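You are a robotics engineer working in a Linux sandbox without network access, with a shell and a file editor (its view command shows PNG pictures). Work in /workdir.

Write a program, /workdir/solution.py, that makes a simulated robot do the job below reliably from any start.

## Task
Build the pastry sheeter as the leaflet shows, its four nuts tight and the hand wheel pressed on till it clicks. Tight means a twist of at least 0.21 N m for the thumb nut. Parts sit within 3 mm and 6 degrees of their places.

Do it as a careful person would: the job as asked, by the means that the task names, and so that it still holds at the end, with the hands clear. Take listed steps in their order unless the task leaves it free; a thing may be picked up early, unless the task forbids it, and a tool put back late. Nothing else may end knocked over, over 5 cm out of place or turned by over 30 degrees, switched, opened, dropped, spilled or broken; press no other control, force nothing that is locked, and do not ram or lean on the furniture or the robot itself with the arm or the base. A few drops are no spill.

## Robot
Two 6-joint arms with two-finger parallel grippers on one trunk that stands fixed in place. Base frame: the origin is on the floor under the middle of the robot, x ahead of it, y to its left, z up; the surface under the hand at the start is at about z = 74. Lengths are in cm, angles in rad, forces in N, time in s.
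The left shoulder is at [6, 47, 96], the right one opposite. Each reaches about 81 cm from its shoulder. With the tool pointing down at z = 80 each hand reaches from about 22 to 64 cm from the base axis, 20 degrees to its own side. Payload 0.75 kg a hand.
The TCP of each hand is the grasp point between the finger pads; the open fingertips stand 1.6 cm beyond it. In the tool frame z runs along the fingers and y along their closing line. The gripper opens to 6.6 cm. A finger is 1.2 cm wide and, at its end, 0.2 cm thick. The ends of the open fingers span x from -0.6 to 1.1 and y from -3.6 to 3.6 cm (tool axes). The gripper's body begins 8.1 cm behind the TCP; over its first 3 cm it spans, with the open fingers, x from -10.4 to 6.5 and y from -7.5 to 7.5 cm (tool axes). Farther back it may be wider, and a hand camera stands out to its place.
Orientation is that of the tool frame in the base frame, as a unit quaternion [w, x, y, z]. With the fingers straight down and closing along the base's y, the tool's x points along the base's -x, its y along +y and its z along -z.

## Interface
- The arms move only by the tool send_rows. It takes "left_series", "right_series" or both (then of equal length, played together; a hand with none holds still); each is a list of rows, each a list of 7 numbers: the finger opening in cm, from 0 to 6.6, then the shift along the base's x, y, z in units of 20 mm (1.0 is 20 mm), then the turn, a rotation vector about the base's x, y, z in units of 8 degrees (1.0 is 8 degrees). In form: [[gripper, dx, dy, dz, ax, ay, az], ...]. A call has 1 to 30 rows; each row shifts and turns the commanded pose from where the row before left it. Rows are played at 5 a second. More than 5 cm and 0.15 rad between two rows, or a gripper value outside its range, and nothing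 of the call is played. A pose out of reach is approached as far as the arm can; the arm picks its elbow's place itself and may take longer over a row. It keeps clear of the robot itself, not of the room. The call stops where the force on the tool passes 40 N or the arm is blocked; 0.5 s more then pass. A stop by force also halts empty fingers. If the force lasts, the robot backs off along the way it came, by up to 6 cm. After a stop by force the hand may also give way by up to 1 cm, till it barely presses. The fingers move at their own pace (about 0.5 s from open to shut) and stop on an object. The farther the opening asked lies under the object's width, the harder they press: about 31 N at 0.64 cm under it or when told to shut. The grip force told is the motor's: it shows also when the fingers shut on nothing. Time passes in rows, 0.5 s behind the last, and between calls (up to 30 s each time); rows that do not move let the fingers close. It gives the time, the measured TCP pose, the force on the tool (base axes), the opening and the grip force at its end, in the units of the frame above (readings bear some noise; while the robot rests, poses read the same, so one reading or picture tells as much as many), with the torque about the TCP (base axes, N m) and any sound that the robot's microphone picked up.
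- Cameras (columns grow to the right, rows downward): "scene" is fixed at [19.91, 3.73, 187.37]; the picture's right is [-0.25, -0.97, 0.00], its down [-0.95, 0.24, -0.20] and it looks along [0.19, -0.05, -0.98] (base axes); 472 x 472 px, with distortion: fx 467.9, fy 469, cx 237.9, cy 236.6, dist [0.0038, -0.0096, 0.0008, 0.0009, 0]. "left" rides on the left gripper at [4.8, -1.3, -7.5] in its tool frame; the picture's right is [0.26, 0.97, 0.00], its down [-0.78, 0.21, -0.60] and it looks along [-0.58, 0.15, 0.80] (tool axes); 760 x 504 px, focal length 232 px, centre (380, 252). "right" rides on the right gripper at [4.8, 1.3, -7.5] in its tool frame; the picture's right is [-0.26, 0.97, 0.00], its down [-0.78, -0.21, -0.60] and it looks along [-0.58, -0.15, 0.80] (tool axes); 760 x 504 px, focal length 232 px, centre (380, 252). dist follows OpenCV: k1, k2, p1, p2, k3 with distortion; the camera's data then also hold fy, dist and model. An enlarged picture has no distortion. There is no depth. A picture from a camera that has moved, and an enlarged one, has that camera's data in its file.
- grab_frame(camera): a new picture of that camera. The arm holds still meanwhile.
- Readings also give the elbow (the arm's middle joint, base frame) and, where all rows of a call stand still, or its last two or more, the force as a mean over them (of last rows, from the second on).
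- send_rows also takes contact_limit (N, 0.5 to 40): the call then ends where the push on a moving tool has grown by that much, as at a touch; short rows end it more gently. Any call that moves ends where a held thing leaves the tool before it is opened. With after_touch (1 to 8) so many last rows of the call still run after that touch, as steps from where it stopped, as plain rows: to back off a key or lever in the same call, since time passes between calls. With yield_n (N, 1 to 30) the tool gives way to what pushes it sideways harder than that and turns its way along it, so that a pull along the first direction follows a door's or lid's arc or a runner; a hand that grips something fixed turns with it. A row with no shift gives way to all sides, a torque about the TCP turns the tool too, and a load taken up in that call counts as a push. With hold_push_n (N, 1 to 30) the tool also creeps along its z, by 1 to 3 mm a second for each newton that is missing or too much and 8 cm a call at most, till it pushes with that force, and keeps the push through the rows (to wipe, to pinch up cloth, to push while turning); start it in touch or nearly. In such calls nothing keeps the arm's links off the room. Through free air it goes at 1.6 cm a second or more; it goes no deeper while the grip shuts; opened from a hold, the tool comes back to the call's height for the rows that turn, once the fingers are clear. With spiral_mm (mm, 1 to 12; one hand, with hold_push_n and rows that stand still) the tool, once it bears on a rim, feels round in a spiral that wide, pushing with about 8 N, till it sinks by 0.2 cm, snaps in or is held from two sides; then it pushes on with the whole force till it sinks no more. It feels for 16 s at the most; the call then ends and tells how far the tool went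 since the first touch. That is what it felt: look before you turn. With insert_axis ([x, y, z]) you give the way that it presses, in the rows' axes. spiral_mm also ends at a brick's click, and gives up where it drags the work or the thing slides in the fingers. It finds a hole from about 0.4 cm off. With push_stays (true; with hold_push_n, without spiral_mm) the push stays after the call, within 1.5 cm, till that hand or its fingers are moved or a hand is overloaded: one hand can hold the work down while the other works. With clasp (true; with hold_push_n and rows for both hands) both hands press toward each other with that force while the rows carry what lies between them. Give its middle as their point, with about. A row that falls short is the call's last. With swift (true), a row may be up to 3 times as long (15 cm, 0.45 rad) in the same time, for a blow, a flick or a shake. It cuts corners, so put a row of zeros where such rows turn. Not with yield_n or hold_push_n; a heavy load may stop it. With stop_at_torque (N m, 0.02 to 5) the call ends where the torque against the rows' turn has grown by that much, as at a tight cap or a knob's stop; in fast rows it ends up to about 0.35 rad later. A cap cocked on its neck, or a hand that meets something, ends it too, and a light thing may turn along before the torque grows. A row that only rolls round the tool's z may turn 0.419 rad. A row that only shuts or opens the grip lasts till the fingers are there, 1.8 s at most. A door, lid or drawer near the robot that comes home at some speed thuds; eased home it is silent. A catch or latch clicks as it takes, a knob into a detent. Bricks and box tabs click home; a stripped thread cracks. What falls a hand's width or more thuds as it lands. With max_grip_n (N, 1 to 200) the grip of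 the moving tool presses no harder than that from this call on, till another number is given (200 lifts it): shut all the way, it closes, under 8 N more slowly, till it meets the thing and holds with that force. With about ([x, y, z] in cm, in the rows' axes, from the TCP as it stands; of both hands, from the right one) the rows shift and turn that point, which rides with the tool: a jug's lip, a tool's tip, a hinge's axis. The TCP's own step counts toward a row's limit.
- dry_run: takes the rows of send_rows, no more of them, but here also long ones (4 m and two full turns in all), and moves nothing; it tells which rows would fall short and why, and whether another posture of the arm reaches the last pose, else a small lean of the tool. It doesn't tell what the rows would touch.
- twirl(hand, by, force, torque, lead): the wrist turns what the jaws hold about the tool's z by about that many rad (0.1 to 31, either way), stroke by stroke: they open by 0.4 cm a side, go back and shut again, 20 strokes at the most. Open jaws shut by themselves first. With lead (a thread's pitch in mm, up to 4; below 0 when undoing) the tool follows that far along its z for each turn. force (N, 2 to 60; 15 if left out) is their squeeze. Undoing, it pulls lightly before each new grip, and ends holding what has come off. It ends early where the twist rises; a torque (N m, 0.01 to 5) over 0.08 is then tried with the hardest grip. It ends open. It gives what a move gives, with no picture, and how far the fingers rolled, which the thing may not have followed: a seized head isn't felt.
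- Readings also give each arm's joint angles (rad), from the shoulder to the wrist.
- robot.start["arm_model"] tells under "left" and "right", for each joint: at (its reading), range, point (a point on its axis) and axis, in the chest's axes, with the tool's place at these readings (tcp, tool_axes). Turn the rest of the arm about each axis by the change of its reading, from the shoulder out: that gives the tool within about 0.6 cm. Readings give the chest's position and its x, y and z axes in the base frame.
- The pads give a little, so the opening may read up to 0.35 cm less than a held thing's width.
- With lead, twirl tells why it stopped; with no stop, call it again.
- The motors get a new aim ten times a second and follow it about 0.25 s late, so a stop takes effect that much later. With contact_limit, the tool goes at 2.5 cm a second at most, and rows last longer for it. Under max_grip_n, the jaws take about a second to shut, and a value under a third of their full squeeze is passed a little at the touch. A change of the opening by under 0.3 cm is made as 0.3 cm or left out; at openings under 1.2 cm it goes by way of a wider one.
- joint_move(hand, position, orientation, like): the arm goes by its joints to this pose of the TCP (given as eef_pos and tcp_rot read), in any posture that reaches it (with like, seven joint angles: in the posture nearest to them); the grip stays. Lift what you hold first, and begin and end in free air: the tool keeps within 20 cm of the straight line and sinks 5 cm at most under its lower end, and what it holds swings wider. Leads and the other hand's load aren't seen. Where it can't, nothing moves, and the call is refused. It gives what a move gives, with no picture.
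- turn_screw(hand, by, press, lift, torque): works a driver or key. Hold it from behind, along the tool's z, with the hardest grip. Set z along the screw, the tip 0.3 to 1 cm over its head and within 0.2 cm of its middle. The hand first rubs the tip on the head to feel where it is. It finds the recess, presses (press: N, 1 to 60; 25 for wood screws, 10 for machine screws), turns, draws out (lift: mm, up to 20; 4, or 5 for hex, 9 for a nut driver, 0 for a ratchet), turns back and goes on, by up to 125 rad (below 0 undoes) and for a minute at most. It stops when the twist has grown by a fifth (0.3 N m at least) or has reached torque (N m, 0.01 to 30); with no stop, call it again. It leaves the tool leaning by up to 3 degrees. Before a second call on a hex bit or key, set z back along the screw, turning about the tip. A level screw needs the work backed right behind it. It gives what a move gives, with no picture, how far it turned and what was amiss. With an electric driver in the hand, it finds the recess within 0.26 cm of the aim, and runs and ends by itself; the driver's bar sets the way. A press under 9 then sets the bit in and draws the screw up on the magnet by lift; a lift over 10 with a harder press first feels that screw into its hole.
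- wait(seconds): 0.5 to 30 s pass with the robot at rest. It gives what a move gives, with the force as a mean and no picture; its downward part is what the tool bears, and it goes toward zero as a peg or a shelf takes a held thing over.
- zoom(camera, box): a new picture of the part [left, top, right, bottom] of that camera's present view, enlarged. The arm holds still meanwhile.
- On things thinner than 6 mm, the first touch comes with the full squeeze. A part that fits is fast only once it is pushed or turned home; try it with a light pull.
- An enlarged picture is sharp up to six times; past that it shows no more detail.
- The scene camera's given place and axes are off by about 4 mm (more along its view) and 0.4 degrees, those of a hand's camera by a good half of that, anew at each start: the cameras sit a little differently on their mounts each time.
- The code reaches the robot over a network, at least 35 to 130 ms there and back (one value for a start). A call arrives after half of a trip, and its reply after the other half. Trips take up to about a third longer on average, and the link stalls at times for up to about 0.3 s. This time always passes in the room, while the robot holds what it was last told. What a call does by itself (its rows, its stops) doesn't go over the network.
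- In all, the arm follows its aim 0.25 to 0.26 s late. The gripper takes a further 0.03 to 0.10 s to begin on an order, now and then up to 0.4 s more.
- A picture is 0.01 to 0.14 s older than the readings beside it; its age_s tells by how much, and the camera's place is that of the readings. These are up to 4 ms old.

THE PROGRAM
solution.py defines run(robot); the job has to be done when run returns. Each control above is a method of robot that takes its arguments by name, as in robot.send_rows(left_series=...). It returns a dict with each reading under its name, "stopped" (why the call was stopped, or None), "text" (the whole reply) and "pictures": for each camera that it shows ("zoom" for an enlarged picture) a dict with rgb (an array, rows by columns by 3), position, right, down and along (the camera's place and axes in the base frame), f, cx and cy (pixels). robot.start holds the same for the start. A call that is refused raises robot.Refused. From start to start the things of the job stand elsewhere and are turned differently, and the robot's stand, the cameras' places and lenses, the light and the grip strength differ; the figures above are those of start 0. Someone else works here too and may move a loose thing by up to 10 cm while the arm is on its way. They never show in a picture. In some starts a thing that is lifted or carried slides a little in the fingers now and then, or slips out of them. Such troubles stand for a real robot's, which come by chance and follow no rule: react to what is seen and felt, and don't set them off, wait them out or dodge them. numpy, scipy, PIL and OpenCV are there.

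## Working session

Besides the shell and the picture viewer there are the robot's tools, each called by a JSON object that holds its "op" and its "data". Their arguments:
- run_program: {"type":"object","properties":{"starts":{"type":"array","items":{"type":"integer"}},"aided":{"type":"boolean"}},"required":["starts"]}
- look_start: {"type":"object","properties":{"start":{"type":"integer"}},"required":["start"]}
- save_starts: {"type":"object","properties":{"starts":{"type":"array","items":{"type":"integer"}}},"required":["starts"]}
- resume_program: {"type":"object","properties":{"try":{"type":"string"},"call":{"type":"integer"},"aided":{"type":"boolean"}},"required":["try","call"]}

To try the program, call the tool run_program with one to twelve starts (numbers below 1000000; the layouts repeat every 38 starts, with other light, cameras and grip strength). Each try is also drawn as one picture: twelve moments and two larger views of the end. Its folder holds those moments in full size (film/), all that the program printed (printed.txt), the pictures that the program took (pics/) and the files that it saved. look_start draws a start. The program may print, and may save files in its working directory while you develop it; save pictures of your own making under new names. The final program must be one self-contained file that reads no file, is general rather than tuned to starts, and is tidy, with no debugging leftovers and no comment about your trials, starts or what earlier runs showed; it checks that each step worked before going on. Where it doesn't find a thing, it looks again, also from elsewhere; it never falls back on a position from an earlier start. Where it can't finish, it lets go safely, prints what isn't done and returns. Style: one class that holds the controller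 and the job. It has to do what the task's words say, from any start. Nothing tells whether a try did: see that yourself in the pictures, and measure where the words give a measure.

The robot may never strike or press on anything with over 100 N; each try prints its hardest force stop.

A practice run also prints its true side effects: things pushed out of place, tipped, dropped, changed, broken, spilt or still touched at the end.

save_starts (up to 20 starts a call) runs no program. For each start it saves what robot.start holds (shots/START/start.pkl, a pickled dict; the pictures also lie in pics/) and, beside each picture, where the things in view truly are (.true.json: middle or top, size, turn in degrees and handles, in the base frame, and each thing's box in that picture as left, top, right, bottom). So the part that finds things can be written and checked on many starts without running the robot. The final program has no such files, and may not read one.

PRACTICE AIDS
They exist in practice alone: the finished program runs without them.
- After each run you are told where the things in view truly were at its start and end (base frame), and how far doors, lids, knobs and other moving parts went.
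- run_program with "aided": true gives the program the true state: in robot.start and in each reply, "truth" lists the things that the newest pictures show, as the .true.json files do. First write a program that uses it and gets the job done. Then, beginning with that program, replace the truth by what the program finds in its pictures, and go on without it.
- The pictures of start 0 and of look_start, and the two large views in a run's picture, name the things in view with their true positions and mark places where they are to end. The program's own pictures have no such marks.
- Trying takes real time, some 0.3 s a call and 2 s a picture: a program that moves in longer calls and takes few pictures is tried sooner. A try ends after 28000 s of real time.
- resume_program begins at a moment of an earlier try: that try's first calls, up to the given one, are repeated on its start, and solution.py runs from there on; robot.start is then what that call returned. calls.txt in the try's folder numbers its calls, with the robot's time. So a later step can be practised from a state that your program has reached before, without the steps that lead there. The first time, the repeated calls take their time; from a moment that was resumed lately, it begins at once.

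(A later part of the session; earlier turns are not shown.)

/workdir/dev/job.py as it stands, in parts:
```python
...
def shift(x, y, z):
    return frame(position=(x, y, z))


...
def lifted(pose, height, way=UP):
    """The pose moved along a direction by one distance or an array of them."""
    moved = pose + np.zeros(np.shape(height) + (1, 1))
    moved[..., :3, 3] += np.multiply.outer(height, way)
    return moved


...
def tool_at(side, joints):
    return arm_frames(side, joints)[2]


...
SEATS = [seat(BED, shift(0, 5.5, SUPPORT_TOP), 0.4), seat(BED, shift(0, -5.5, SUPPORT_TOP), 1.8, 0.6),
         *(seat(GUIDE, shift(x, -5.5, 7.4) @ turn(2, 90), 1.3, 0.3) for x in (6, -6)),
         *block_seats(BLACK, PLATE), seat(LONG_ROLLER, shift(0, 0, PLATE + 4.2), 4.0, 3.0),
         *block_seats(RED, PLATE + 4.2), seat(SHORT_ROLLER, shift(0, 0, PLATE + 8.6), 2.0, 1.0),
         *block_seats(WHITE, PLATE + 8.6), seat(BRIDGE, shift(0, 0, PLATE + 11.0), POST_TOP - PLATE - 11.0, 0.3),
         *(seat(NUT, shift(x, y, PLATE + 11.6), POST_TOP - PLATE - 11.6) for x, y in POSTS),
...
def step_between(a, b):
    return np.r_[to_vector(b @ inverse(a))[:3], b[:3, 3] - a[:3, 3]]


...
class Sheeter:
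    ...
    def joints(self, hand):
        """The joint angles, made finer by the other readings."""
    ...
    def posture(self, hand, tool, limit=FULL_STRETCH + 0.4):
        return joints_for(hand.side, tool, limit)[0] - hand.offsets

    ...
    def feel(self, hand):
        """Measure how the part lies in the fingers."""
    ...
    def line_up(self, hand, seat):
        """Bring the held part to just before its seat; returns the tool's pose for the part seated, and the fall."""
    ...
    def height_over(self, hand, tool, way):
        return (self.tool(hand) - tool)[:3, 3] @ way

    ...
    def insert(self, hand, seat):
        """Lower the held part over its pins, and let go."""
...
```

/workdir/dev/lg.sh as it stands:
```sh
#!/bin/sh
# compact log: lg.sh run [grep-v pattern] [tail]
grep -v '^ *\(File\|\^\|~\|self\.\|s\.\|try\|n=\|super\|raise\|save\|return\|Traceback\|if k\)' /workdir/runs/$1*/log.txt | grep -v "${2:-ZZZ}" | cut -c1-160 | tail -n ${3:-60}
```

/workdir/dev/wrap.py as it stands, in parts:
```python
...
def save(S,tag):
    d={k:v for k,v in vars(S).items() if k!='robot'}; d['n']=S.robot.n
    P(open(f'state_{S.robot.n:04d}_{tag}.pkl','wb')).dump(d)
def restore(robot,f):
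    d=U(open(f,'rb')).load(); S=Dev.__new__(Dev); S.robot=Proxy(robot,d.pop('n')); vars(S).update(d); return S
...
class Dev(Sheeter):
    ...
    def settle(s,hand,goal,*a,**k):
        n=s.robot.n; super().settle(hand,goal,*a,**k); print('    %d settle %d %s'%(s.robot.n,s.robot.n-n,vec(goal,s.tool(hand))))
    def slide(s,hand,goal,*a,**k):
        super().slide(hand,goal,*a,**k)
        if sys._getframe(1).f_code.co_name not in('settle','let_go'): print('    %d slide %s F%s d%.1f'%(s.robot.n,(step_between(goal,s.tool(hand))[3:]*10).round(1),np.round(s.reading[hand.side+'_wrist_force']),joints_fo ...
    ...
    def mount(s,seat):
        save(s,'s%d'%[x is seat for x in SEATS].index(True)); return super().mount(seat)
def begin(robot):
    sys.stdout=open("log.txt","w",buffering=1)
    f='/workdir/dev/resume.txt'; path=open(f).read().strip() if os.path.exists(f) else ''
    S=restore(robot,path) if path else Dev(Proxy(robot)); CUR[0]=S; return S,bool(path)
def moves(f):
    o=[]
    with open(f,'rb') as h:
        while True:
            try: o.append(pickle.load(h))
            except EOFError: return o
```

```bash
cd /workdir && ls runs/017_start19/*.pkl; dev/lg.sh 017_start19 ZZZ 52 | head -30; cat > /tmp/t.py <<'E'
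import sys; sys.path.insert(0,'/workdir/dev')
from wrap import *
import glob
S=restore(Record(start=None,Refused=None),sorted(glob.glob('runs/017_start5/state*'))[-1])
M=moves('runs/017_start5/moves.pkl')
h=S.hands[1]
for m in M[-2:]:
    print(m['n'],m['who'],len(m['aims']))
    T=tool_at('right',m['aims']+h.offsets)
    for t,q in list(zip(T,m['aims']))[::2]: print(t[:3,3],t[:3,2],t[:3,1],q)
    print('end',tool_at('right',m['q']+h.offsets)[:3,3],m['q'])
E
python /tmp/t.py
```

```text
runs/017_start19/moves.pkl
runs/017_start19/scene.pkl
runs/017_start19/state_0044_s0.pkl
runs/017_start19/state_0044_surveyed.pkl
runs/017_start19/state_0068_s1.pkl
runs/017_start19/state_0089_s2.pkl
runs/017_start19/state_0112_s3.pkl
runs/017_start19/state_0138_s4.pkl
runs/017_start19/state_0164_s5.pkl
    146 slide [ 0.7  0.  -0. ] F[4. 4. 5.] d38.1
    147 settle 1 mm[ 1.  -0.2  0.3] deg[0.1 0.3 0.2]
    148 shut 1.95
    149 slide [-1.2 -2.4 -3.3] F[ -1.  -4. -11.] d38.3
    150 feel black blo sc 0.73 n 143 mm[0.5 0.4 0.5] deg[-0.3  0.1  0.1]
150 t226 plan black block 0s cost 3.9 right +0.0/+0 
    152 sight_base base sc 0.59 n 290 mm[-0.2 -0.   0.3] deg[-0. -0.  0.]
    153 feel black blo sc 0.70 n 144 mm[-0.   0.  -0.1] deg[-0. -0. -0.]
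    154 slide [ 1.3 -0.9 -1.1] F[3. 3. 6.] d53.3
    155 settle 1 mm[-0.4  0.3  0.8] deg[-0.3 -0.3  0.1]
    156 slide [-0.1  0.4 -1.7] F[3. 4. 6.] d52.9
    157 slide [-0.2 -0.4 -1.5] F[4. 5. 5.] d52.3
    158 slide [-0.5 -0.4 -1.3] F[-3. -2.  3.] d51.8
    159 slide [ 0.3  0.1 -0.7] F[4. 4. 4.] d51.3
    160 slide [-0.  -0.4 -0.1] F[2. 3. 4.] d51.0
    161 slide [ 0.3 -0.6 -0.3] F[5. 4. 3.] d50.8
    164 check_seated black blo sc 0.67 n 171 mm[-0.3 -0.1  0.4] deg[ 0.4 -0.  -0.5]
164 t244 plan black block 0s cost 11.8 right +0.0/+10 via [23. -7. 74.] table
    167 sight black blo sc 0.84 n 120 mm[-6.1 -4.9 -0.8] deg[-0.  -0.3 -0.3]
    168 slide [ 1.2 -0.5 -0.7] F[4. 1. 6.] d25.3
    169 sight black blo sc 0.80 n 183 mm[0.2 1.  0.5] deg[ 1.2 -0.3 -0.1]
    170 settle 1 mm[-0.4 -0.5  0.6] deg[-0.1  0.1 -0.3]
    171 slide [ 1.4 -0.2 -0.6] F[4. 3. 6.] d24.8
    172 settle 1 mm[-0.4  0.4  0.5] deg[ 0.3 -0.1 -0.4]
    173 shut 1.95
    174 slide [-3.3  0.3 -1.3] F[ -2.  -1. -13.] d25.0
    175 feel black blo sc 0.75 n 115 mm[ 0.7 -1.9  0.7] deg[-0.8 -0.2 -0.2]
175 t257 plan black block 0s cost 11.1 right -0.1/+10 via [23. -7. 74.] table
    177 feel black blo sc 0.79 n 116 mm[-0.1 -0.  -0. ] deg[0.  0.1 0. ]
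    178 slide [-0.4 -0.2 -1.9] F[1. 3. 4.] d40.5
68 ['follow', 'travel', 'park', 'make_room'] 18
[ 30.83 -83.75  95.59] [-0.17 -0.12 -0.98] [-0.49  0.87 -0.03] [-0.88  0.32  1.49 -0.2   1.32 -1.33]
[ 30.4  -83.33 102.14] [-0.16 -0.12 -0.98] [-0.48  0.88 -0.03] [-0.88  0.27  1.35 -0.19  1.51 -1.37]
[ 26.52 -82.52 102.8 ] [-0.15 -0.09 -0.98] [-0.22  0.97 -0.06] [-0.95  0.18  1.46 -0.17  1.5  -1.16]
[ 22.86 -81.26 103.21] [-0.14 -0.07 -0.99] [ 0.05  1.   -0.08] [-1.03  0.08  1.57 -0.15  1.48 -0.96]
[ 19.46 -79.59 103.36] [-0.12 -0.05 -0.99] [ 0.32  0.94 -0.09] [-1.1  -0.02  1.68 -0.12  1.46 -0.76]
[ 16.39 -77.58 103.25] [-0.1  -0.03 -0.99] [ 0.56  0.82 -0.08] [-1.17 -0.11  1.79 -0.1   1.45 -0.56]
[ 13.67 -75.29 102.86] [-0.08 -0.02 -1.  ] [ 0.77  0.64 -0.07] [-1.24 -0.21  1.9  -0.07  1.43 -0.36]
[ 11.35 -72.78 102.22] [-0.06 -0.01 -1.  ] [ 0.91  0.41 -0.06] [-1.31 -0.3   2.01 -0.05  1.42 -0.16]
[  9.44 -70.14 101.31] [-0.04  0.   -1.  ] [ 0.99  0.15 -0.04] [-1.39 -0.4   2.12 -0.03  1.4   0.04]
end [  9.5  -70.24 100.75] [-1.38 -0.37  2.12 -0.03  1.4   0.04]
70 ['follow', 'travel', 'line_up', 'insert'] 49
[25.77  8.11 89.42] [ 0.66  0.41 -0.63] [ 0.5  -0.87 -0.04] [ 1.44  0.59  1.52 -1.13  0.7  -1.42]
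[25.73  7.97 95.96] [ 0.66  0.42 -0.62] [ 0.49 -0.87 -0.06] [ 1.44  0.48  1.47 -1.    0.77 -1.59]
[26.83  6.59 98.57] [ 0.65  0.39 -0.65] [ 0.4  -0.9  -0.15] [ 1.41  0.43  1.46 -0.89  0.81 -1.59]
[29.16  4.45 97.36] [ 0.63  0.33 -0.71] [ 0.17 -0.94 -0.29] [ 1.35  0.42  1.47 -0.79  0.83 -1.44]
[31.18  2.29 96.23] [ 0.59  0.27 -0.76] [-0.08 -0.92 -0.39] [ 1.28  0.41  1.48 -0.69  0.84 -1.29]
[32.9   0.14 95.2 ] [ 0.54  0.22 -0.81] [-0.33 -0.83 -0.45] [ 1.22  0.4   1.5  -0.59  0.86 -1.13]
[34.35 -1.95 94.28] [ 0.49  0.18 -0.85] [-0.56 -0.69 -0.47] [ 1.16  0.4   1.51 -0.49  0.87 -0.98]
[35.56 -3.96 93.48] [ 0.43  0.15 -0.89] [-0.75 -0.49 -0.44] [ 1.09  0.39  1.52 -0.39  0.89 -0.83]
[36.57 -5.87 92.8 ] [ 0.36  0.13 -0.92] [-0.89 -0.26 -0.39] [ 1.03  0.38  1.54 -0.3   0.91 -0.68]
[37.41 -7.65 92.26] [ 0.29  0.13 -0.95] [-0.95 -0.   -0.3 ] [ 0.97  0.38  1.55 -0.2   0.92 -0.53]
[38.14 -9.31 91.86] [ 0.23  0.14 -0.96] [-0.95  0.25 -0.19] [ 0.91  0.37  1.56 -0.1   0.94 -0.37]
[ 38.77 -10.84  91.62] [ 0.16  0.16 -0.97] [-0.87  0.48 -0.06] [ 0.85  0.36  1.57 -0.    0.95 -0.22]
[ 39.36 -12.24  91.52] [ 0.1   0.2  -0.98] [-0.73  0.68  0.06] [ 0.78  0.36  1.59  0.09  0.97 -0.07]
[ 39.94 -13.54  91.58] [ 0.04  0.24 -0.97] [-0.53  0.83  0.18] [0.72 0.35 1.6  0.19 0.98 0.08]
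[ 40.54 -14.73  91.8 ] [-0.    0.29 -0.96] [-0.29  0.91  0.28] [0.66 0.34 1.61 0.29 1.   0.24]
[ 41.2  -15.86  92.19] [-0.04  0.36 -0.93] [-0.03  0.93  0.36] [0.6  0.33 1.63 0.39 1.01 0.39]
[ 41.94 -16.95  92.73] [-0.06  0.42 -0.9 ] [0.24 0.89 0.4 ] [0.53 0.33 1.64 0.49 1.03 0.54]
[ 42.77 -18.03  93.44] [-0.07  0.5  -0.86] [0.49 0.78 0.4 ] [0.47 0.32 1.65 0.59 1.05 0.7 ]
[ 43.72 -19.15  94.31] [-0.07  0.57 -0.82] [0.7  0.61 0.37] [0.4  0.31 1.67 0.69 1.06 0.86]
[ 44.79 -20.35  95.34] [-0.05  0.64 -0.76] [0.86 0.42 0.29] [0.34 0.31 1.68 0.79 1.08 1.01]
[ 45.98 -21.68  96.51] [-0.02  0.71 -0.7 ] [0.96 0.2  0.17] [0.27 0.3  1.69 0.89 1.1  1.17]
[ 47.28 -23.19  97.84] [ 0.02  0.77 -0.63] [ 1.   -0.01  0.02] [0.21 0.29 1.71 0.99 1.11 1.33]
[ 47.87 -22.91  92.16] [ 0.01  0.78 -0.63] [ 1.   -0.01  0.01] [0.21 0.41 1.74 1.06 1.04 1.2 ]
[ 47.76 -22.97  86.46] [ 0.01  0.77 -0.63] [ 1.   -0.01  0.  ] [0.21 0.52 1.78 1.13 0.97 1.06]
[ 47.44 -23.12  83.62] [ 0.01  0.77 -0.64] [ 1.   -0.01 -0.  ] [0.21 0.57 1.8  1.16 0.94 0.99]
end [ 47.79 -22.53  87.46] [0.21 0.5  1.79 1.17 0.98 1.09]
```

```bash
cd /workdir && cp solution.py dev/main_flow.py && echo /workdir/runs/017_start19/state_0164_s5.pkl > dev/resume.txt && cat > solution.py <<'E'
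import sys; sys.path.insert(0,'/workdir/dev')
from wrap import *
def run(robot):
    s,resumed=begin(robot)
    seat=SEATS[5]
    class Done(Exception): pass
    def insert(hand,seat):
        save(s,'held')
        tool,way,fall=s.line_up(hand,seat)
        def rep(tag): print(tag,(step_between(tool,s.tool(hand))[3:]*10).round(1),np.degrees(step_between(tool,s.tool(hand))[:3]).round(1),np.round(s.reading['left_wrist_force']),s.reading['clock'])
        for off in ((.3,0),(0,-.25),(-.15,.1)):
            s.settle(hand,lifted(shift(*off,0)@tool,seat.entry+.25)); rep('before')
            for k in range(2):
                s.reading=s.robot.send_rows(**{hand.side+'_series':[[0,0,0,0,0,0,0]]*2},hold_push_n=6,spiral_mm=4,insert_axis=[0,0,-1])
                rep('spiral'); print(s.reading['stopped'],'|',s.reading['text'][:420].replace('\n',' '))
                if s.height_over(hand,tool,way)<seat.entry-2.5: break
            hand.aim=s.joints(hand)
            h=s.height_over(hand,tool,way)
            s.slide(hand,lifted(tool,seat.entry+1.5)); rep('up')
            hand.aim=hand.aim-(s.posture(hand,lifted(tool,seat.entry+1.5))-s.joints(hand))
            s.feel(hand)
        raise Done
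    s.insert=insert
    try: s.mount(seat)
    except Exception: traceback.print_exc(file=sys.stdout)
E
```

```text
(no output)
```

{"op": "resume_program", "data": {"try": "runs/017_start19", "call": 164}}

```text
start 19: the program ran to its end; ended at 244 s after 0 calls; force stops 0; side effects: none; picture: runs/018_start19/film.png
truly, at the start (base frame, cm): sheeter base middle [42.0, -2.5, 81.1], turned -90.0 degrees; black bearing block middle [26.8, -15.0, 76.1], turned -61.0 degrees; black bearing block middle [28.0, -40.4, 76.1], turned -9.0 degrees; red bearing block middle [27.9, -23.6, 76.2], turned -54.0 degrees; red bearing block middle [27.5, -31.0, 76.2], turned -109.0 degrees; white bearing block middle [56.5, -18.9, 75.2], turned -176.0 degrees; white bearing block middle [36.7, -40.8, 75.2], turned -23.0 degrees; long-axle roller middle [28.0, 26.9, 77.0], turned 178.0 degrees; short-axle roller middle [35.6, 28.1, 77.0], turned 178.0 degrees; steel dough bed middle [44.5, 23.5, 75.4], turned -78.0 degrees; yellow dough guide middle [46.5, -39.1, 74.9], turned -61.0 degrees; steel dough bed middle [53.4, 25.3, 75.4], turned -78.0 degrees; yellow dough guide middle [50.0, -23.5, 74.9], turned 179.0 degrees; bridge plate middle [39.3, -25.0, 75.5], turned 90.0 degrees; thumb nut middle [42.2, 12.2, 74.7], turned 115.0 degrees; thumb nut middle [26.7, 11.3, 74.7], turned -45.0 degrees
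truly, at the end (base frame, cm): sheeter base middle [42.0, -2.5, 81.1], turned -90.0 degrees; black bearing block middle [42.0, -11.4, 77.5], turned -90.0 degrees; black bearing block middle [28.0, -40.4, 76.1], turned -9.0 degrees; red bearing block middle [27.9, -23.6, 76.2], turned -54.0 degrees; red bearing block middle [27.5, -31.0, 76.2], turned -109.0 degrees; white bearing block middle [56.5, -18.9, 75.2], turned -176.0 degrees; white bearing block middle [36.7, -40.8, 75.2], turned -23.0 degrees; long-axle roller middle [28.0, 26.9, 77.0], turned 178.0 degrees; short-axle roller middle [35.6, 28.1, 77.0], turned 178.0 degrees; steel dough bed middle [47.5, -2.5, 81.2], turned 90.0 degrees; yellow dough guide middle [36.5, -8.6, 82.4], turned 91.0 degrees; steel dough bed middle [36.4, -2.4, 81.2], turned -90.0 degrees; yellow dough guide middle [36.5, 3.4, 82.4], turned -90.0 degrees; bridge plate middle [39.3, -25.0, 75.5], turned 90.0 degrees; thumb nut middle [42.2, 12.2, 74.7], turned 115.0 degrees; thumb nut middle [26.7, 11.3, 74.7], turned -45.0 degrees
```

```bash
cd /workdir && grep -A40 "^before" runs/018*/log.txt | grep -v '^ *\(File\|\^\|~\)' | cut -c1-520 | head -50
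```

```text
(no output)
```

```bash
cd /workdir && tail -5 runs/018*/log.txt
```

```text
    ~~~~^^^^^^^^^^^^^^^^^^^^^^^^^^^^^^^^^^^^^^^^^^^^^^^^
  File "/workdir/dev/wrap.py", line 27, in save
    P(open(f'state_{S.robot.n:04d}_{tag}.pkl','wb')).dump(d)
    ~~~~~~~~~~~~~~~~~~~~~~~~~~~~~~~~~~~~~~~~~~~~~~~~~~~~~^^^
AttributeError: Can't get local object 'run.<locals>.insert'
```

```bash
cd /workdir && sed -i 's/def insert(hand,seat):/def insert(s,hand,seat):/; s/s.insert=insert/Dev.insert=insert/' solution.py
```

```text
(no output)
```

{"op": "resume_program", "data": {"try": "runs/017_start19", "call": 164}}

```text
start 19: the program ran to its end; ended at 259 s after 12 calls; force stops 0; side effects: none; picture: runs/019_start19/film.png
truly, at the start (base frame, cm): sheeter base middle [42.0, -2.5, 81.1], turned -90.0 degrees; black bearing block middle [26.8, -15.0, 76.1], turned -61.0 degrees; black bearing block middle [28.0, -40.4, 76.1], turned -9.0 degrees; red bearing block middle [27.9, -23.6, 76.2], turned -54.0 degrees; red bearing block middle [27.5, -31.0, 76.2], turned -109.0 degrees; white bearing block middle [56.5, -18.9, 75.2], turned -176.0 degrees; white bearing block middle [36.7, -40.8, 75.2], turned -23.0 degrees; long-axle roller middle [28.0, 26.9, 77.0], turned 178.0 degrees; short-axle roller middle [35.6, 28.1, 77.0], turned 178.0 degrees; steel dough bed middle [44.5, 23.5, 75.4], turned -78.0 degrees; yellow dough guide middle [46.5, -39.1, 74.9], turned -61.0 degrees; steel dough bed middle [53.4, 25.3, 75.4], turned -78.0 degrees; yellow dough guide middle [50.0, -23.5, 74.9], turned 179.0 degrees; bridge plate middle [39.3, -25.0, 75.5], turned 90.0 degrees; thumb nut middle [42.2, 12.2, 74.7], turned 115.0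 degrees; thumb nut middle [26.7, 11.3, 74.7], turned -45.0 degrees
truly, at the end (base frame, cm): sheeter base middle [42.0, -2.5, 81.1], turned -90.0 degrees; black bearing block middle [42.0, -11.4, 77.5], turned -90.0 degrees; black bearing block middle [26.7, -40.3, 75.0], turned 49.0 degrees; red bearing block middle [27.9, -23.6, 76.2], turned -54.0 degrees; red bearing block middle [27.5, -31.0, 76.2], turned -109.0 degrees; white bearing block middle [56.5, -18.9, 75.2], turned -176.0 degrees; white bearing block middle [36.7, -40.8, 75.2], turned -23.0 degrees; long-axle roller middle [28.0, 26.9, 77.0], turned 178.0 degrees; short-axle roller middle [35.6, 28.1, 77.0], turned 178.0 degrees; steel dough bed middle [47.5, -2.5, 81.2], turned 90.0 degrees; yellow dough guide middle [36.5, -8.6, 82.4], turned 91.0 degrees; steel dough bed middle [36.4, -2.4, 81.2], turned -90.0 degrees; yellow dough guide middle [36.5, 3.4, 82.4], turned -90.0 degrees; bridge plate middle [39.3, -25.0, 75.5], turned 90.0 degrees; thumb nut middle [42.2, 12.2, 74.7], turned 115.0 degrees; thumb nut middle [26.7, 11.3, 74.7], turned -45.0 degrees
```

```bash
cd /workdir && grep -A40 "^before" runs/019*/log.txt | grep -v '^ *\(File\|\^\|~\)' | cut -c1-520 | head -50
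```

```text
(no output)
```

```bash
cd /workdir; dev/lg.sh 019_start19 ZZZ 30; ls runs/019_start19/ov runs/019_start19/film
```

```text
164 t244 plan black block 0s cost 11.8 right +0.0/+10 via [23. -7. 74.] table
    167 sight black blo sc 0.85 n 120 mm[-6.1 -4.7 -0.8] deg[-0.  -0.3 -0.3]
    168 slide [ 1.4 -0.3 -0.5] F[3. 1. 7.] d25.3
    169 sight black blo sc 0.81 n 183 mm[0.2 0.6 0.5] deg[ 1.1 -0.3 -0.1]
    170 settle 1 mm[-0.  -0.2  0.3] deg[-0.  -0.  -0.3]
    171 slide [ 1.3  0.4 -0.8] F[4. 3. 6.] d24.8
    172 settle 1 mm[ 0.4 -0.5  0. ] deg[-0.1 -0.3  0.2]
    173 shut 1.95
    174 slide [-2.3  1.  -1.5] F[ -1.  -0. -12.] d25.1
    175 feel black blo sc 0.75 n 113 mm[0.5 0.2 0.6] deg[-1.2 -0.1 -0.1]
175 t257 plan black block 0s cost 11.1 right +0.0/+10 via [23. -7. 74.] table
   STOP 176 send_rows stopped in row 4 (right hand): the held thing left the tool; the commanded pose is now the measured one
RuntimeError: stopped in row 4 (right hand): the held thing left the tool; the commanded pose is now the measured one
runs/019_start19/film:
00_244s.png
01_244s.png
02_244s.png
03_259s.png
04_259s.png
05_259s.png
06_259s.png
07_259s.png
08_259s.png
09_259s.png
10_259s.png
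11_259s.png

runs/019_start19/ov:
0167_sight.jpg
0169_sight.jpg
0175_feel.jpg
```

{"op": "resume_program", "data": {"try": "runs/017_start19", "call": 164}}

```text
start 19: the program ran to its end; ended at 285 s after 28 calls; force stops 0; side effects: none; picture: runs/020_start19/film.png
truly, at the start (base frame, cm): sheeter base middle [42.0, -2.5, 81.1], turned -90.0 degrees; black bearing block middle [26.8, -15.0, 76.1], turned -61.0 degrees; black bearing block middle [28.0, -40.4, 76.1], turned -9.0 degrees; red bearing block middle [27.9, -23.6, 76.2], turned -54.0 degrees; red bearing block middle [27.5, -31.0, 76.2], turned -109.0 degrees; white bearing block middle [56.5, -18.9, 75.2], turned -176.0 degrees; white bearing block middle [36.7, -40.8, 75.2], turned -23.0 degrees; long-axle roller middle [28.0, 26.9, 77.0], turned 178.0 degrees; short-axle roller middle [35.6, 28.1, 77.0], turned 178.0 degrees; steel dough bed middle [44.5, 23.5, 75.4], turned -78.0 degrees; yellow dough guide middle [46.5, -39.1, 74.9], turned -61.0 degrees; steel dough bed middle [53.4, 25.3, 75.4], turned -78.0 degrees; yellow dough guide middle [50.0, -23.5, 74.9], turned 179.0 degrees; bridge plate middle [39.3, -25.0, 75.5], turned 90.0 degrees; thumb nut middle [42.2, 12.2, 74.7], turned 115.0 degrees; thumb nut middle [26.7, 11.3, 74.7], turned -45.0 degrees
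truly, at the end (base frame, cm): sheeter base middle [42.0, -2.5, 81.1], turned -90.0 degrees; black bearing block middle [42.0, -11.4, 77.5], turned -90.0 degrees; black bearing block middle [23.5, -6.8, 76.3], turned 178.0 degrees; red bearing block middle [27.9, -23.6, 76.2], turned -54.0 degrees; red bearing block middle [27.5, -31.0, 76.2], turned -109.0 degrees; white bearing block middle [56.5, -18.9, 75.2], turned -176.0 degrees; white bearing block middle [36.7, -40.8, 75.2], turned -23.0 degrees; long-axle roller middle [28.0, 26.9, 77.0], turned 178.0 degrees; short-axle roller middle [35.6, 28.1, 77.0], turned 178.0 degrees; steel dough bed middle [47.5, -2.5, 81.2], turned 90.0 degrees; yellow dough guide middle [36.5, -8.6, 82.4], turned 91.0 degrees; steel dough bed middle [36.4, -2.4, 81.2], turned -90.0 degrees; yellow dough guide middle [36.5, 3.4, 82.4], turned -90.0 degrees; bridge plate middle [39.3, -25.0, 75.5], turned 90.0 degrees; thumb nut middle [42.2, 12.2, 74.7], turned 115.0 degrees; thumb nut middle [26.7, 11.3, 74.7], turned -45.0 degrees
```

```bash
cd /workdir && dev/lg.sh 020_start19 ZZZ 4; grep -A40 "^before" runs/020*/log.txt | grep -v '^ *\(File\|\^\|~\)' | cut -c1-520 | head -50
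```

```text
    190 settle 1 mm[-0.5  0.5  0.4] deg[ 0.1  0.1 -0.1]
    191 shut 1.95
    192 slide [-0.2  0.8  0.1] F[-1.  4. -8.] d53.9
RuntimeError: the black block is not in the fingers
```

```bash
cd /workdir && dev/lg.sh 020_start19 ZZZ 30 | head -26; ls runs/020_start19/film runs/020_start19/pics | tail -20 | tr '\n' ' '; tail -3 runs/020_start19/calls.txt
```

```text
164 t244 plan black block 0s cost 11.8 right +0.0/+10 via [23. -7. 74.] table
    167 sight black blo sc 0.85 n 122 mm[-6.1 -4.7 -0.8] deg[-0.  -0.3 -0.3]
    168 slide [ 1.  -0.5 -0.4] F[3. 1. 7.] d25.3
    169 sight black blo sc 0.81 n 183 mm[0.3 0.7 0.6] deg[ 1.1 -0.3 -0.1]
    170 settle 1 mm[-0.2 -1.   0.5] deg[-0.1 -0.5 -0.3]
    171 slide [ 0.7  0.3 -0.8] F[5. 2. 7.] d24.8
    172 settle 1 mm[0.8 0.  0.3] deg[-0.3  0.   0.2]
    173 shut 1.95
    174 slide [-2.1  0.3 -1.2] F[ -1.  -2. -12.] d25.2
    175 feel black blo sc 0.75 n 113 mm[ 0.4 -0.4  0.5] deg[-0.9 -0.2 -0.1]
175 t256 plan black block 0s cost 11.1 right +0.1/+10 via [23. -7. 74.] table
    177 feel black blo sc 0.79 n 114 mm[-0.3 -0.  -0.2] deg[-0.1  0.4  0.1]
    178 slide [ 1.5 -0.2 -0.5] F[1. 5. 5.] d40.4
    179 slide [ 0.1 -0.8 -0.2] F[2. 4. 5.] d40.4
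181 t268 plan black block 0s cost 5.2 left +0.0/+10 
    185 sight black blo sc 0.58 n 227 mm[ 0.5  0.4 -2.5] deg[0.  0.5 0.3]
    186 slide [ 0.2  1.1 -2.5] F[-6. 14.  2.] d53.8
    187 sight black blo sc 0.62 n 225 mm[0.5 0.4 0. ] deg[-0.  -0.1 -0.1]
    188 settle 1 mm[-0.8  0.1  0. ] deg[-0.2 -0.3 -0. ]
    189 slide [-0.5  1.4 -0.5] F[ 1. -2.  4.] d53.6
    190 settle 1 mm[-0.5  0.5  0.4] deg[ 0.1  0.1 -0.1]
    191 shut 1.95
    192 slide [-0.2  0.8  0.1] F[-1.  4. -8.] d53.9
RuntimeError: the black block is not in the fingers
08_277s.png 09_277s.png 10_285s.png 11_285s.png  runs/020_start19/pics: 192_zoom.json 192_zoom.png 195_zoom.json 195_zoom.png 197_zoom.json 197_zoom.png 203_zoom.json 203_zoom.png 206_zoom.json 206_zoom.png 215_zoom.json 215_zoom.png 217_zoom.json 217_zoom.png 190 282.6 s send_rows
191 283.7 s send_rows
192 285.1 s send_rows
```

```bash
cd /workdir && echo /workdir/runs/017_start19/state_0138_s4.pkl > dev/resume.txt && sed -i "s/SEATS\[5\]/SEATS[4]/; s/'left_wrist_force'/hand.side+'_wrist_force'/" solution.py
```

```text
(no output)
```

{"op": "resume_program", "data": {"try": "runs/017_start19", "call": 138}}

```text
start 19: the program ran to its end; ended at 308 s after 39 calls; force stops 0; side effects: sh low0 is still touched; picture: runs/021_start19/film.png
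truly, at the start (base frame, cm): sheeter base middle [42.0, -2.5, 81.1], turned -90.0 degrees; black bearing block middle [26.8, -15.0, 76.1], turned -61.0 degrees; black bearing block middle [28.0, -40.4, 76.1], turned -9.0 degrees; red bearing block middle [27.9, -23.6, 76.2], turned -54.0 degrees; red bearing block middle [27.5, -31.0, 76.2], turned -109.0 degrees; white bearing block middle [56.5, -18.9, 75.2], turned -176.0 degrees; white bearing block middle [36.7, -40.8, 75.2], turned -23.0 degrees; long-axle roller middle [28.0, 26.9, 77.0], turned 178.0 degrees; short-axle roller middle [35.6, 28.1, 77.0], turned 178.0 degrees; steel dough bed middle [44.5, 23.5, 75.4], turned -78.0 degrees; yellow dough guide middle [46.5, -39.1, 74.9], turned -61.0 degrees; steel dough bed middle [53.4, 25.3, 75.4], turned -78.0 degrees; yellow dough guide middle [50.0, -23.5, 74.9], turned 179.0 degrees; bridge plate middle [39.3, -25.0, 75.5], turned 90.0 degrees; thumb nut middle [42.2, 12.2, 74.7], turned 115.0 degrees; thumb nut middle [26.7, 11.3, 74.7], turned -45.0 degrees
truly, at the end (base frame, cm): sheeter base middle [42.0, -2.5, 81.1], turned -90.0 degrees; black bearing block middle [41.7, -11.5, 91.8], turned -90.0 degrees; black bearing block middle [28.0, -40.4, 76.1], turned -9.0 degrees; red bearing block middle [27.9, -23.6, 76.2], turned -54.0 degrees; red bearing block middle [27.5, -31.0, 76.2], turned -109.0 degrees; white bearing block middle [56.5, -18.9, 75.2], turned -176.0 degrees; white bearing block middle [36.7, -40.8, 75.2], turned -23.0 degrees; long-axle roller middle [28.0, 26.9, 77.0], turned 178.0 degrees; short-axle roller middle [35.6, 28.1, 77.0], turned 178.0 degrees; steel dough bed middle [47.5, -2.5, 81.2], turned 90.0 degrees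; yellow dough guide middle [36.4, -8.6, 82.4], turned 91.0 degrees; steel dough bed middle [36.4, -2.4, 81.2], turned -90.0 degrees; yellow dough guide middle [36.5, 3.4, 82.4], turned -90.0 degrees; bridge plate middle [39.3, -25.0, 75.5], turned 90.0 degrees; thumb nut middle [42.2, 12.2, 74.7], turned 115.0 degrees; thumb nut middle [26.7, 11.3, 74.7], turned -45.0 degrees
```

```bash
cd /workdir && dev/lg.sh 021_start19 ZZZ 3; grep -A40 "^before" runs/021*/log.txt | grep -v '^ *\(File\|\^\|~\)' | cut -c1-520 | head -50
```

```text
up [ -3.1  -0.7 142.1] [-0.7  0.8  0.1] [ -3.  -1. -10.] 307.9
    177 feel black blo sc 0.68 n 143 mm[ 0.1  0.2 -0. ] deg[ 0.3 -0.1  0. ]
<run_path>.run.<locals>.Done
before [  3.1   0.5 132.2] [ 0.2 -0.1 -0.2] [ 2.  4. -5.] 237.5
   STOP 161 send_rows stopped in row 2 (right hand): it sank and bears again, or is held from two sides; the commanded pose is now t
spiral [ -1.3   1.2 116.1] [ 1.8 -2.6  0.1] [ 9. 10.  6.] 251.5
stopped in row 2 (right hand): it sank and bears again, or is held from two sides; the commanded pose is now the measured one | clock: 251.5 left_eef_pos: [10.26, 23.27, 100.76] left_tcp_rot: [0.0, 0.643, 0.766, 0.004] left_wrist_force: [0.3, 1.3, -1.8] left_mean force: [2.64, -10.87, 2.35] left_wrist_torque: [-0.35, 0.04, 0.04] left_grip_width: 6.43 left_gripper_force: 0.0 left_joint angles: [1.4, -0.368, 0.0, 2.121, -0.007, 1.396, 0.003] left_elbow: [5.09, 52.21, 126.11] right_eef_pos: [41.89, -11.28, 90.86] righ
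spiral [-1.8  0.1 66.1] [ 2.6 -4.1 -0.5] [7. 4. 6.] 263.4
None | clock: 263.4 left_eef_pos: [10.26, 23.27, 100.76] left_tcp_rot: [0.0, 0.643, 0.766, 0.004] left_wrist_force: [0.3, 1.5, -0.9] left_mean force: [0.41, 1.7, -1.46] left_wrist_torque: [-0.29, 0.04, -0.03] left_grip_width: 6.43 left_gripper_force: 0.0 left_joint angles: [1.4, -0.368, 0.0, 2.121, -0.007, 1.396, 0.003] left_elbow: [5.09, 52.21, 126.11] right_eef_pos: [41.78, -11.3, 85.85] right_tcp_rot: [0.01, 0.998, 0.025
    163 slide [-3.5 -1.5 -5.2] F[-14. -15.  -7.] d53.6
up [ -3.5  -1.5 139.3] [-0.3  0.7 -0.3] [-14. -15.  -7.] 266.0
    164 feel black blo sc 0.73 n 142 mm[-0.9 -0.6  0.9] deg[-1.   2.9  0. ]
    169 settle 5 mm[-0.5  1.5 -0.1] deg[-0.5 -0.3 -0.2]
before [ -0.5  -4.  132.1] [-0.5  0.3  0.2] [-4. -5.  0.] 271.3
spiral [-0.2  1.8 57.2] [-3.1  1.5  0.1] [4. 4. 6.] 287.1
None | clock: 287.1 left_eef_pos: [10.26, 23.27, 100.76] left_tcp_rot: [0.0, 0.643, 0.766, 0.004] left_wrist_force: [0.8, 1.5, -1.3] left_mean force: [0.37, 1.75, -1.52] left_wrist_torque: [-0.31, 0.02, 0.02] left_grip_width: 6.43 left_gripper_force: 0.1 left_joint angles: [1.4, -0.368, 0.0, 2.121, -0.007, 1.396, 0.003] left_elbow: [5.09, 52.21, 126.11] right_eef_pos: [41.99, -11.22, 84.98] right_tcp_rot: [0.062, 0.998, 0.0
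    171 slide [-1.6 -1.2 -4.8] F[-3. -1. -9.] d53.6
up [ -1.6  -1.2 139.7] [-0.5  0.5 -0. ] [-3. -1. -9.] 289.8
    172 feel black blo sc 0.68 n 146 mm[1.6 0.8 0.4] deg[ 1.6 -3.5 -0. ]
    174 settle 2 mm[-0.1  0.6  1.5] deg[-0.  -0.  -0.1]
before [ -1.6   0.4 130.5] [-0.   0.   0.1] [16. 17. -2.] 292.4
spiral [-1.1  0.5 72.7] [-1.1  0.5  0. ] [-10. -11.   0.] 305.4
None | clock: 305.4 left_eef_pos: [10.26, 23.27, 100.76] left_tcp_rot: [0.0, 0.643, 0.766, 0.004] left_wrist_force: [1.0, 1.4, -2.2] left_mean force: [0.37, 1.62, -1.44] left_wrist_torque: [-0.29, 0.04, 0.01] left_grip_width: 6.43 left_gripper_force: 0.0 left_joint angles: [1.4, -0.368, 0.0, 2.121, -0.007, 1.396, 0.003] left_elbow: [5.09, 52.21, 126.11] right_eef_pos: [41.88, -11.36, 86.52] right_tcp_rot: [0.044, 0.999, 0.0
    176 slide [-3.1 -0.7 -2.4] F[ -3.  -1. -10.] d53.6
up [ -3.1  -0.7 142.1] [-0.7  0.8  0.1] [ -3.  -1. -10.] 307.9
    177 feel black blo sc 0.68 n 143 mm[ 0.1  0.2 -0. ] deg[ 0.3 -0.1  0. ]
Traceback (most recent call last):
<run_path>.run.<locals>.Done
```

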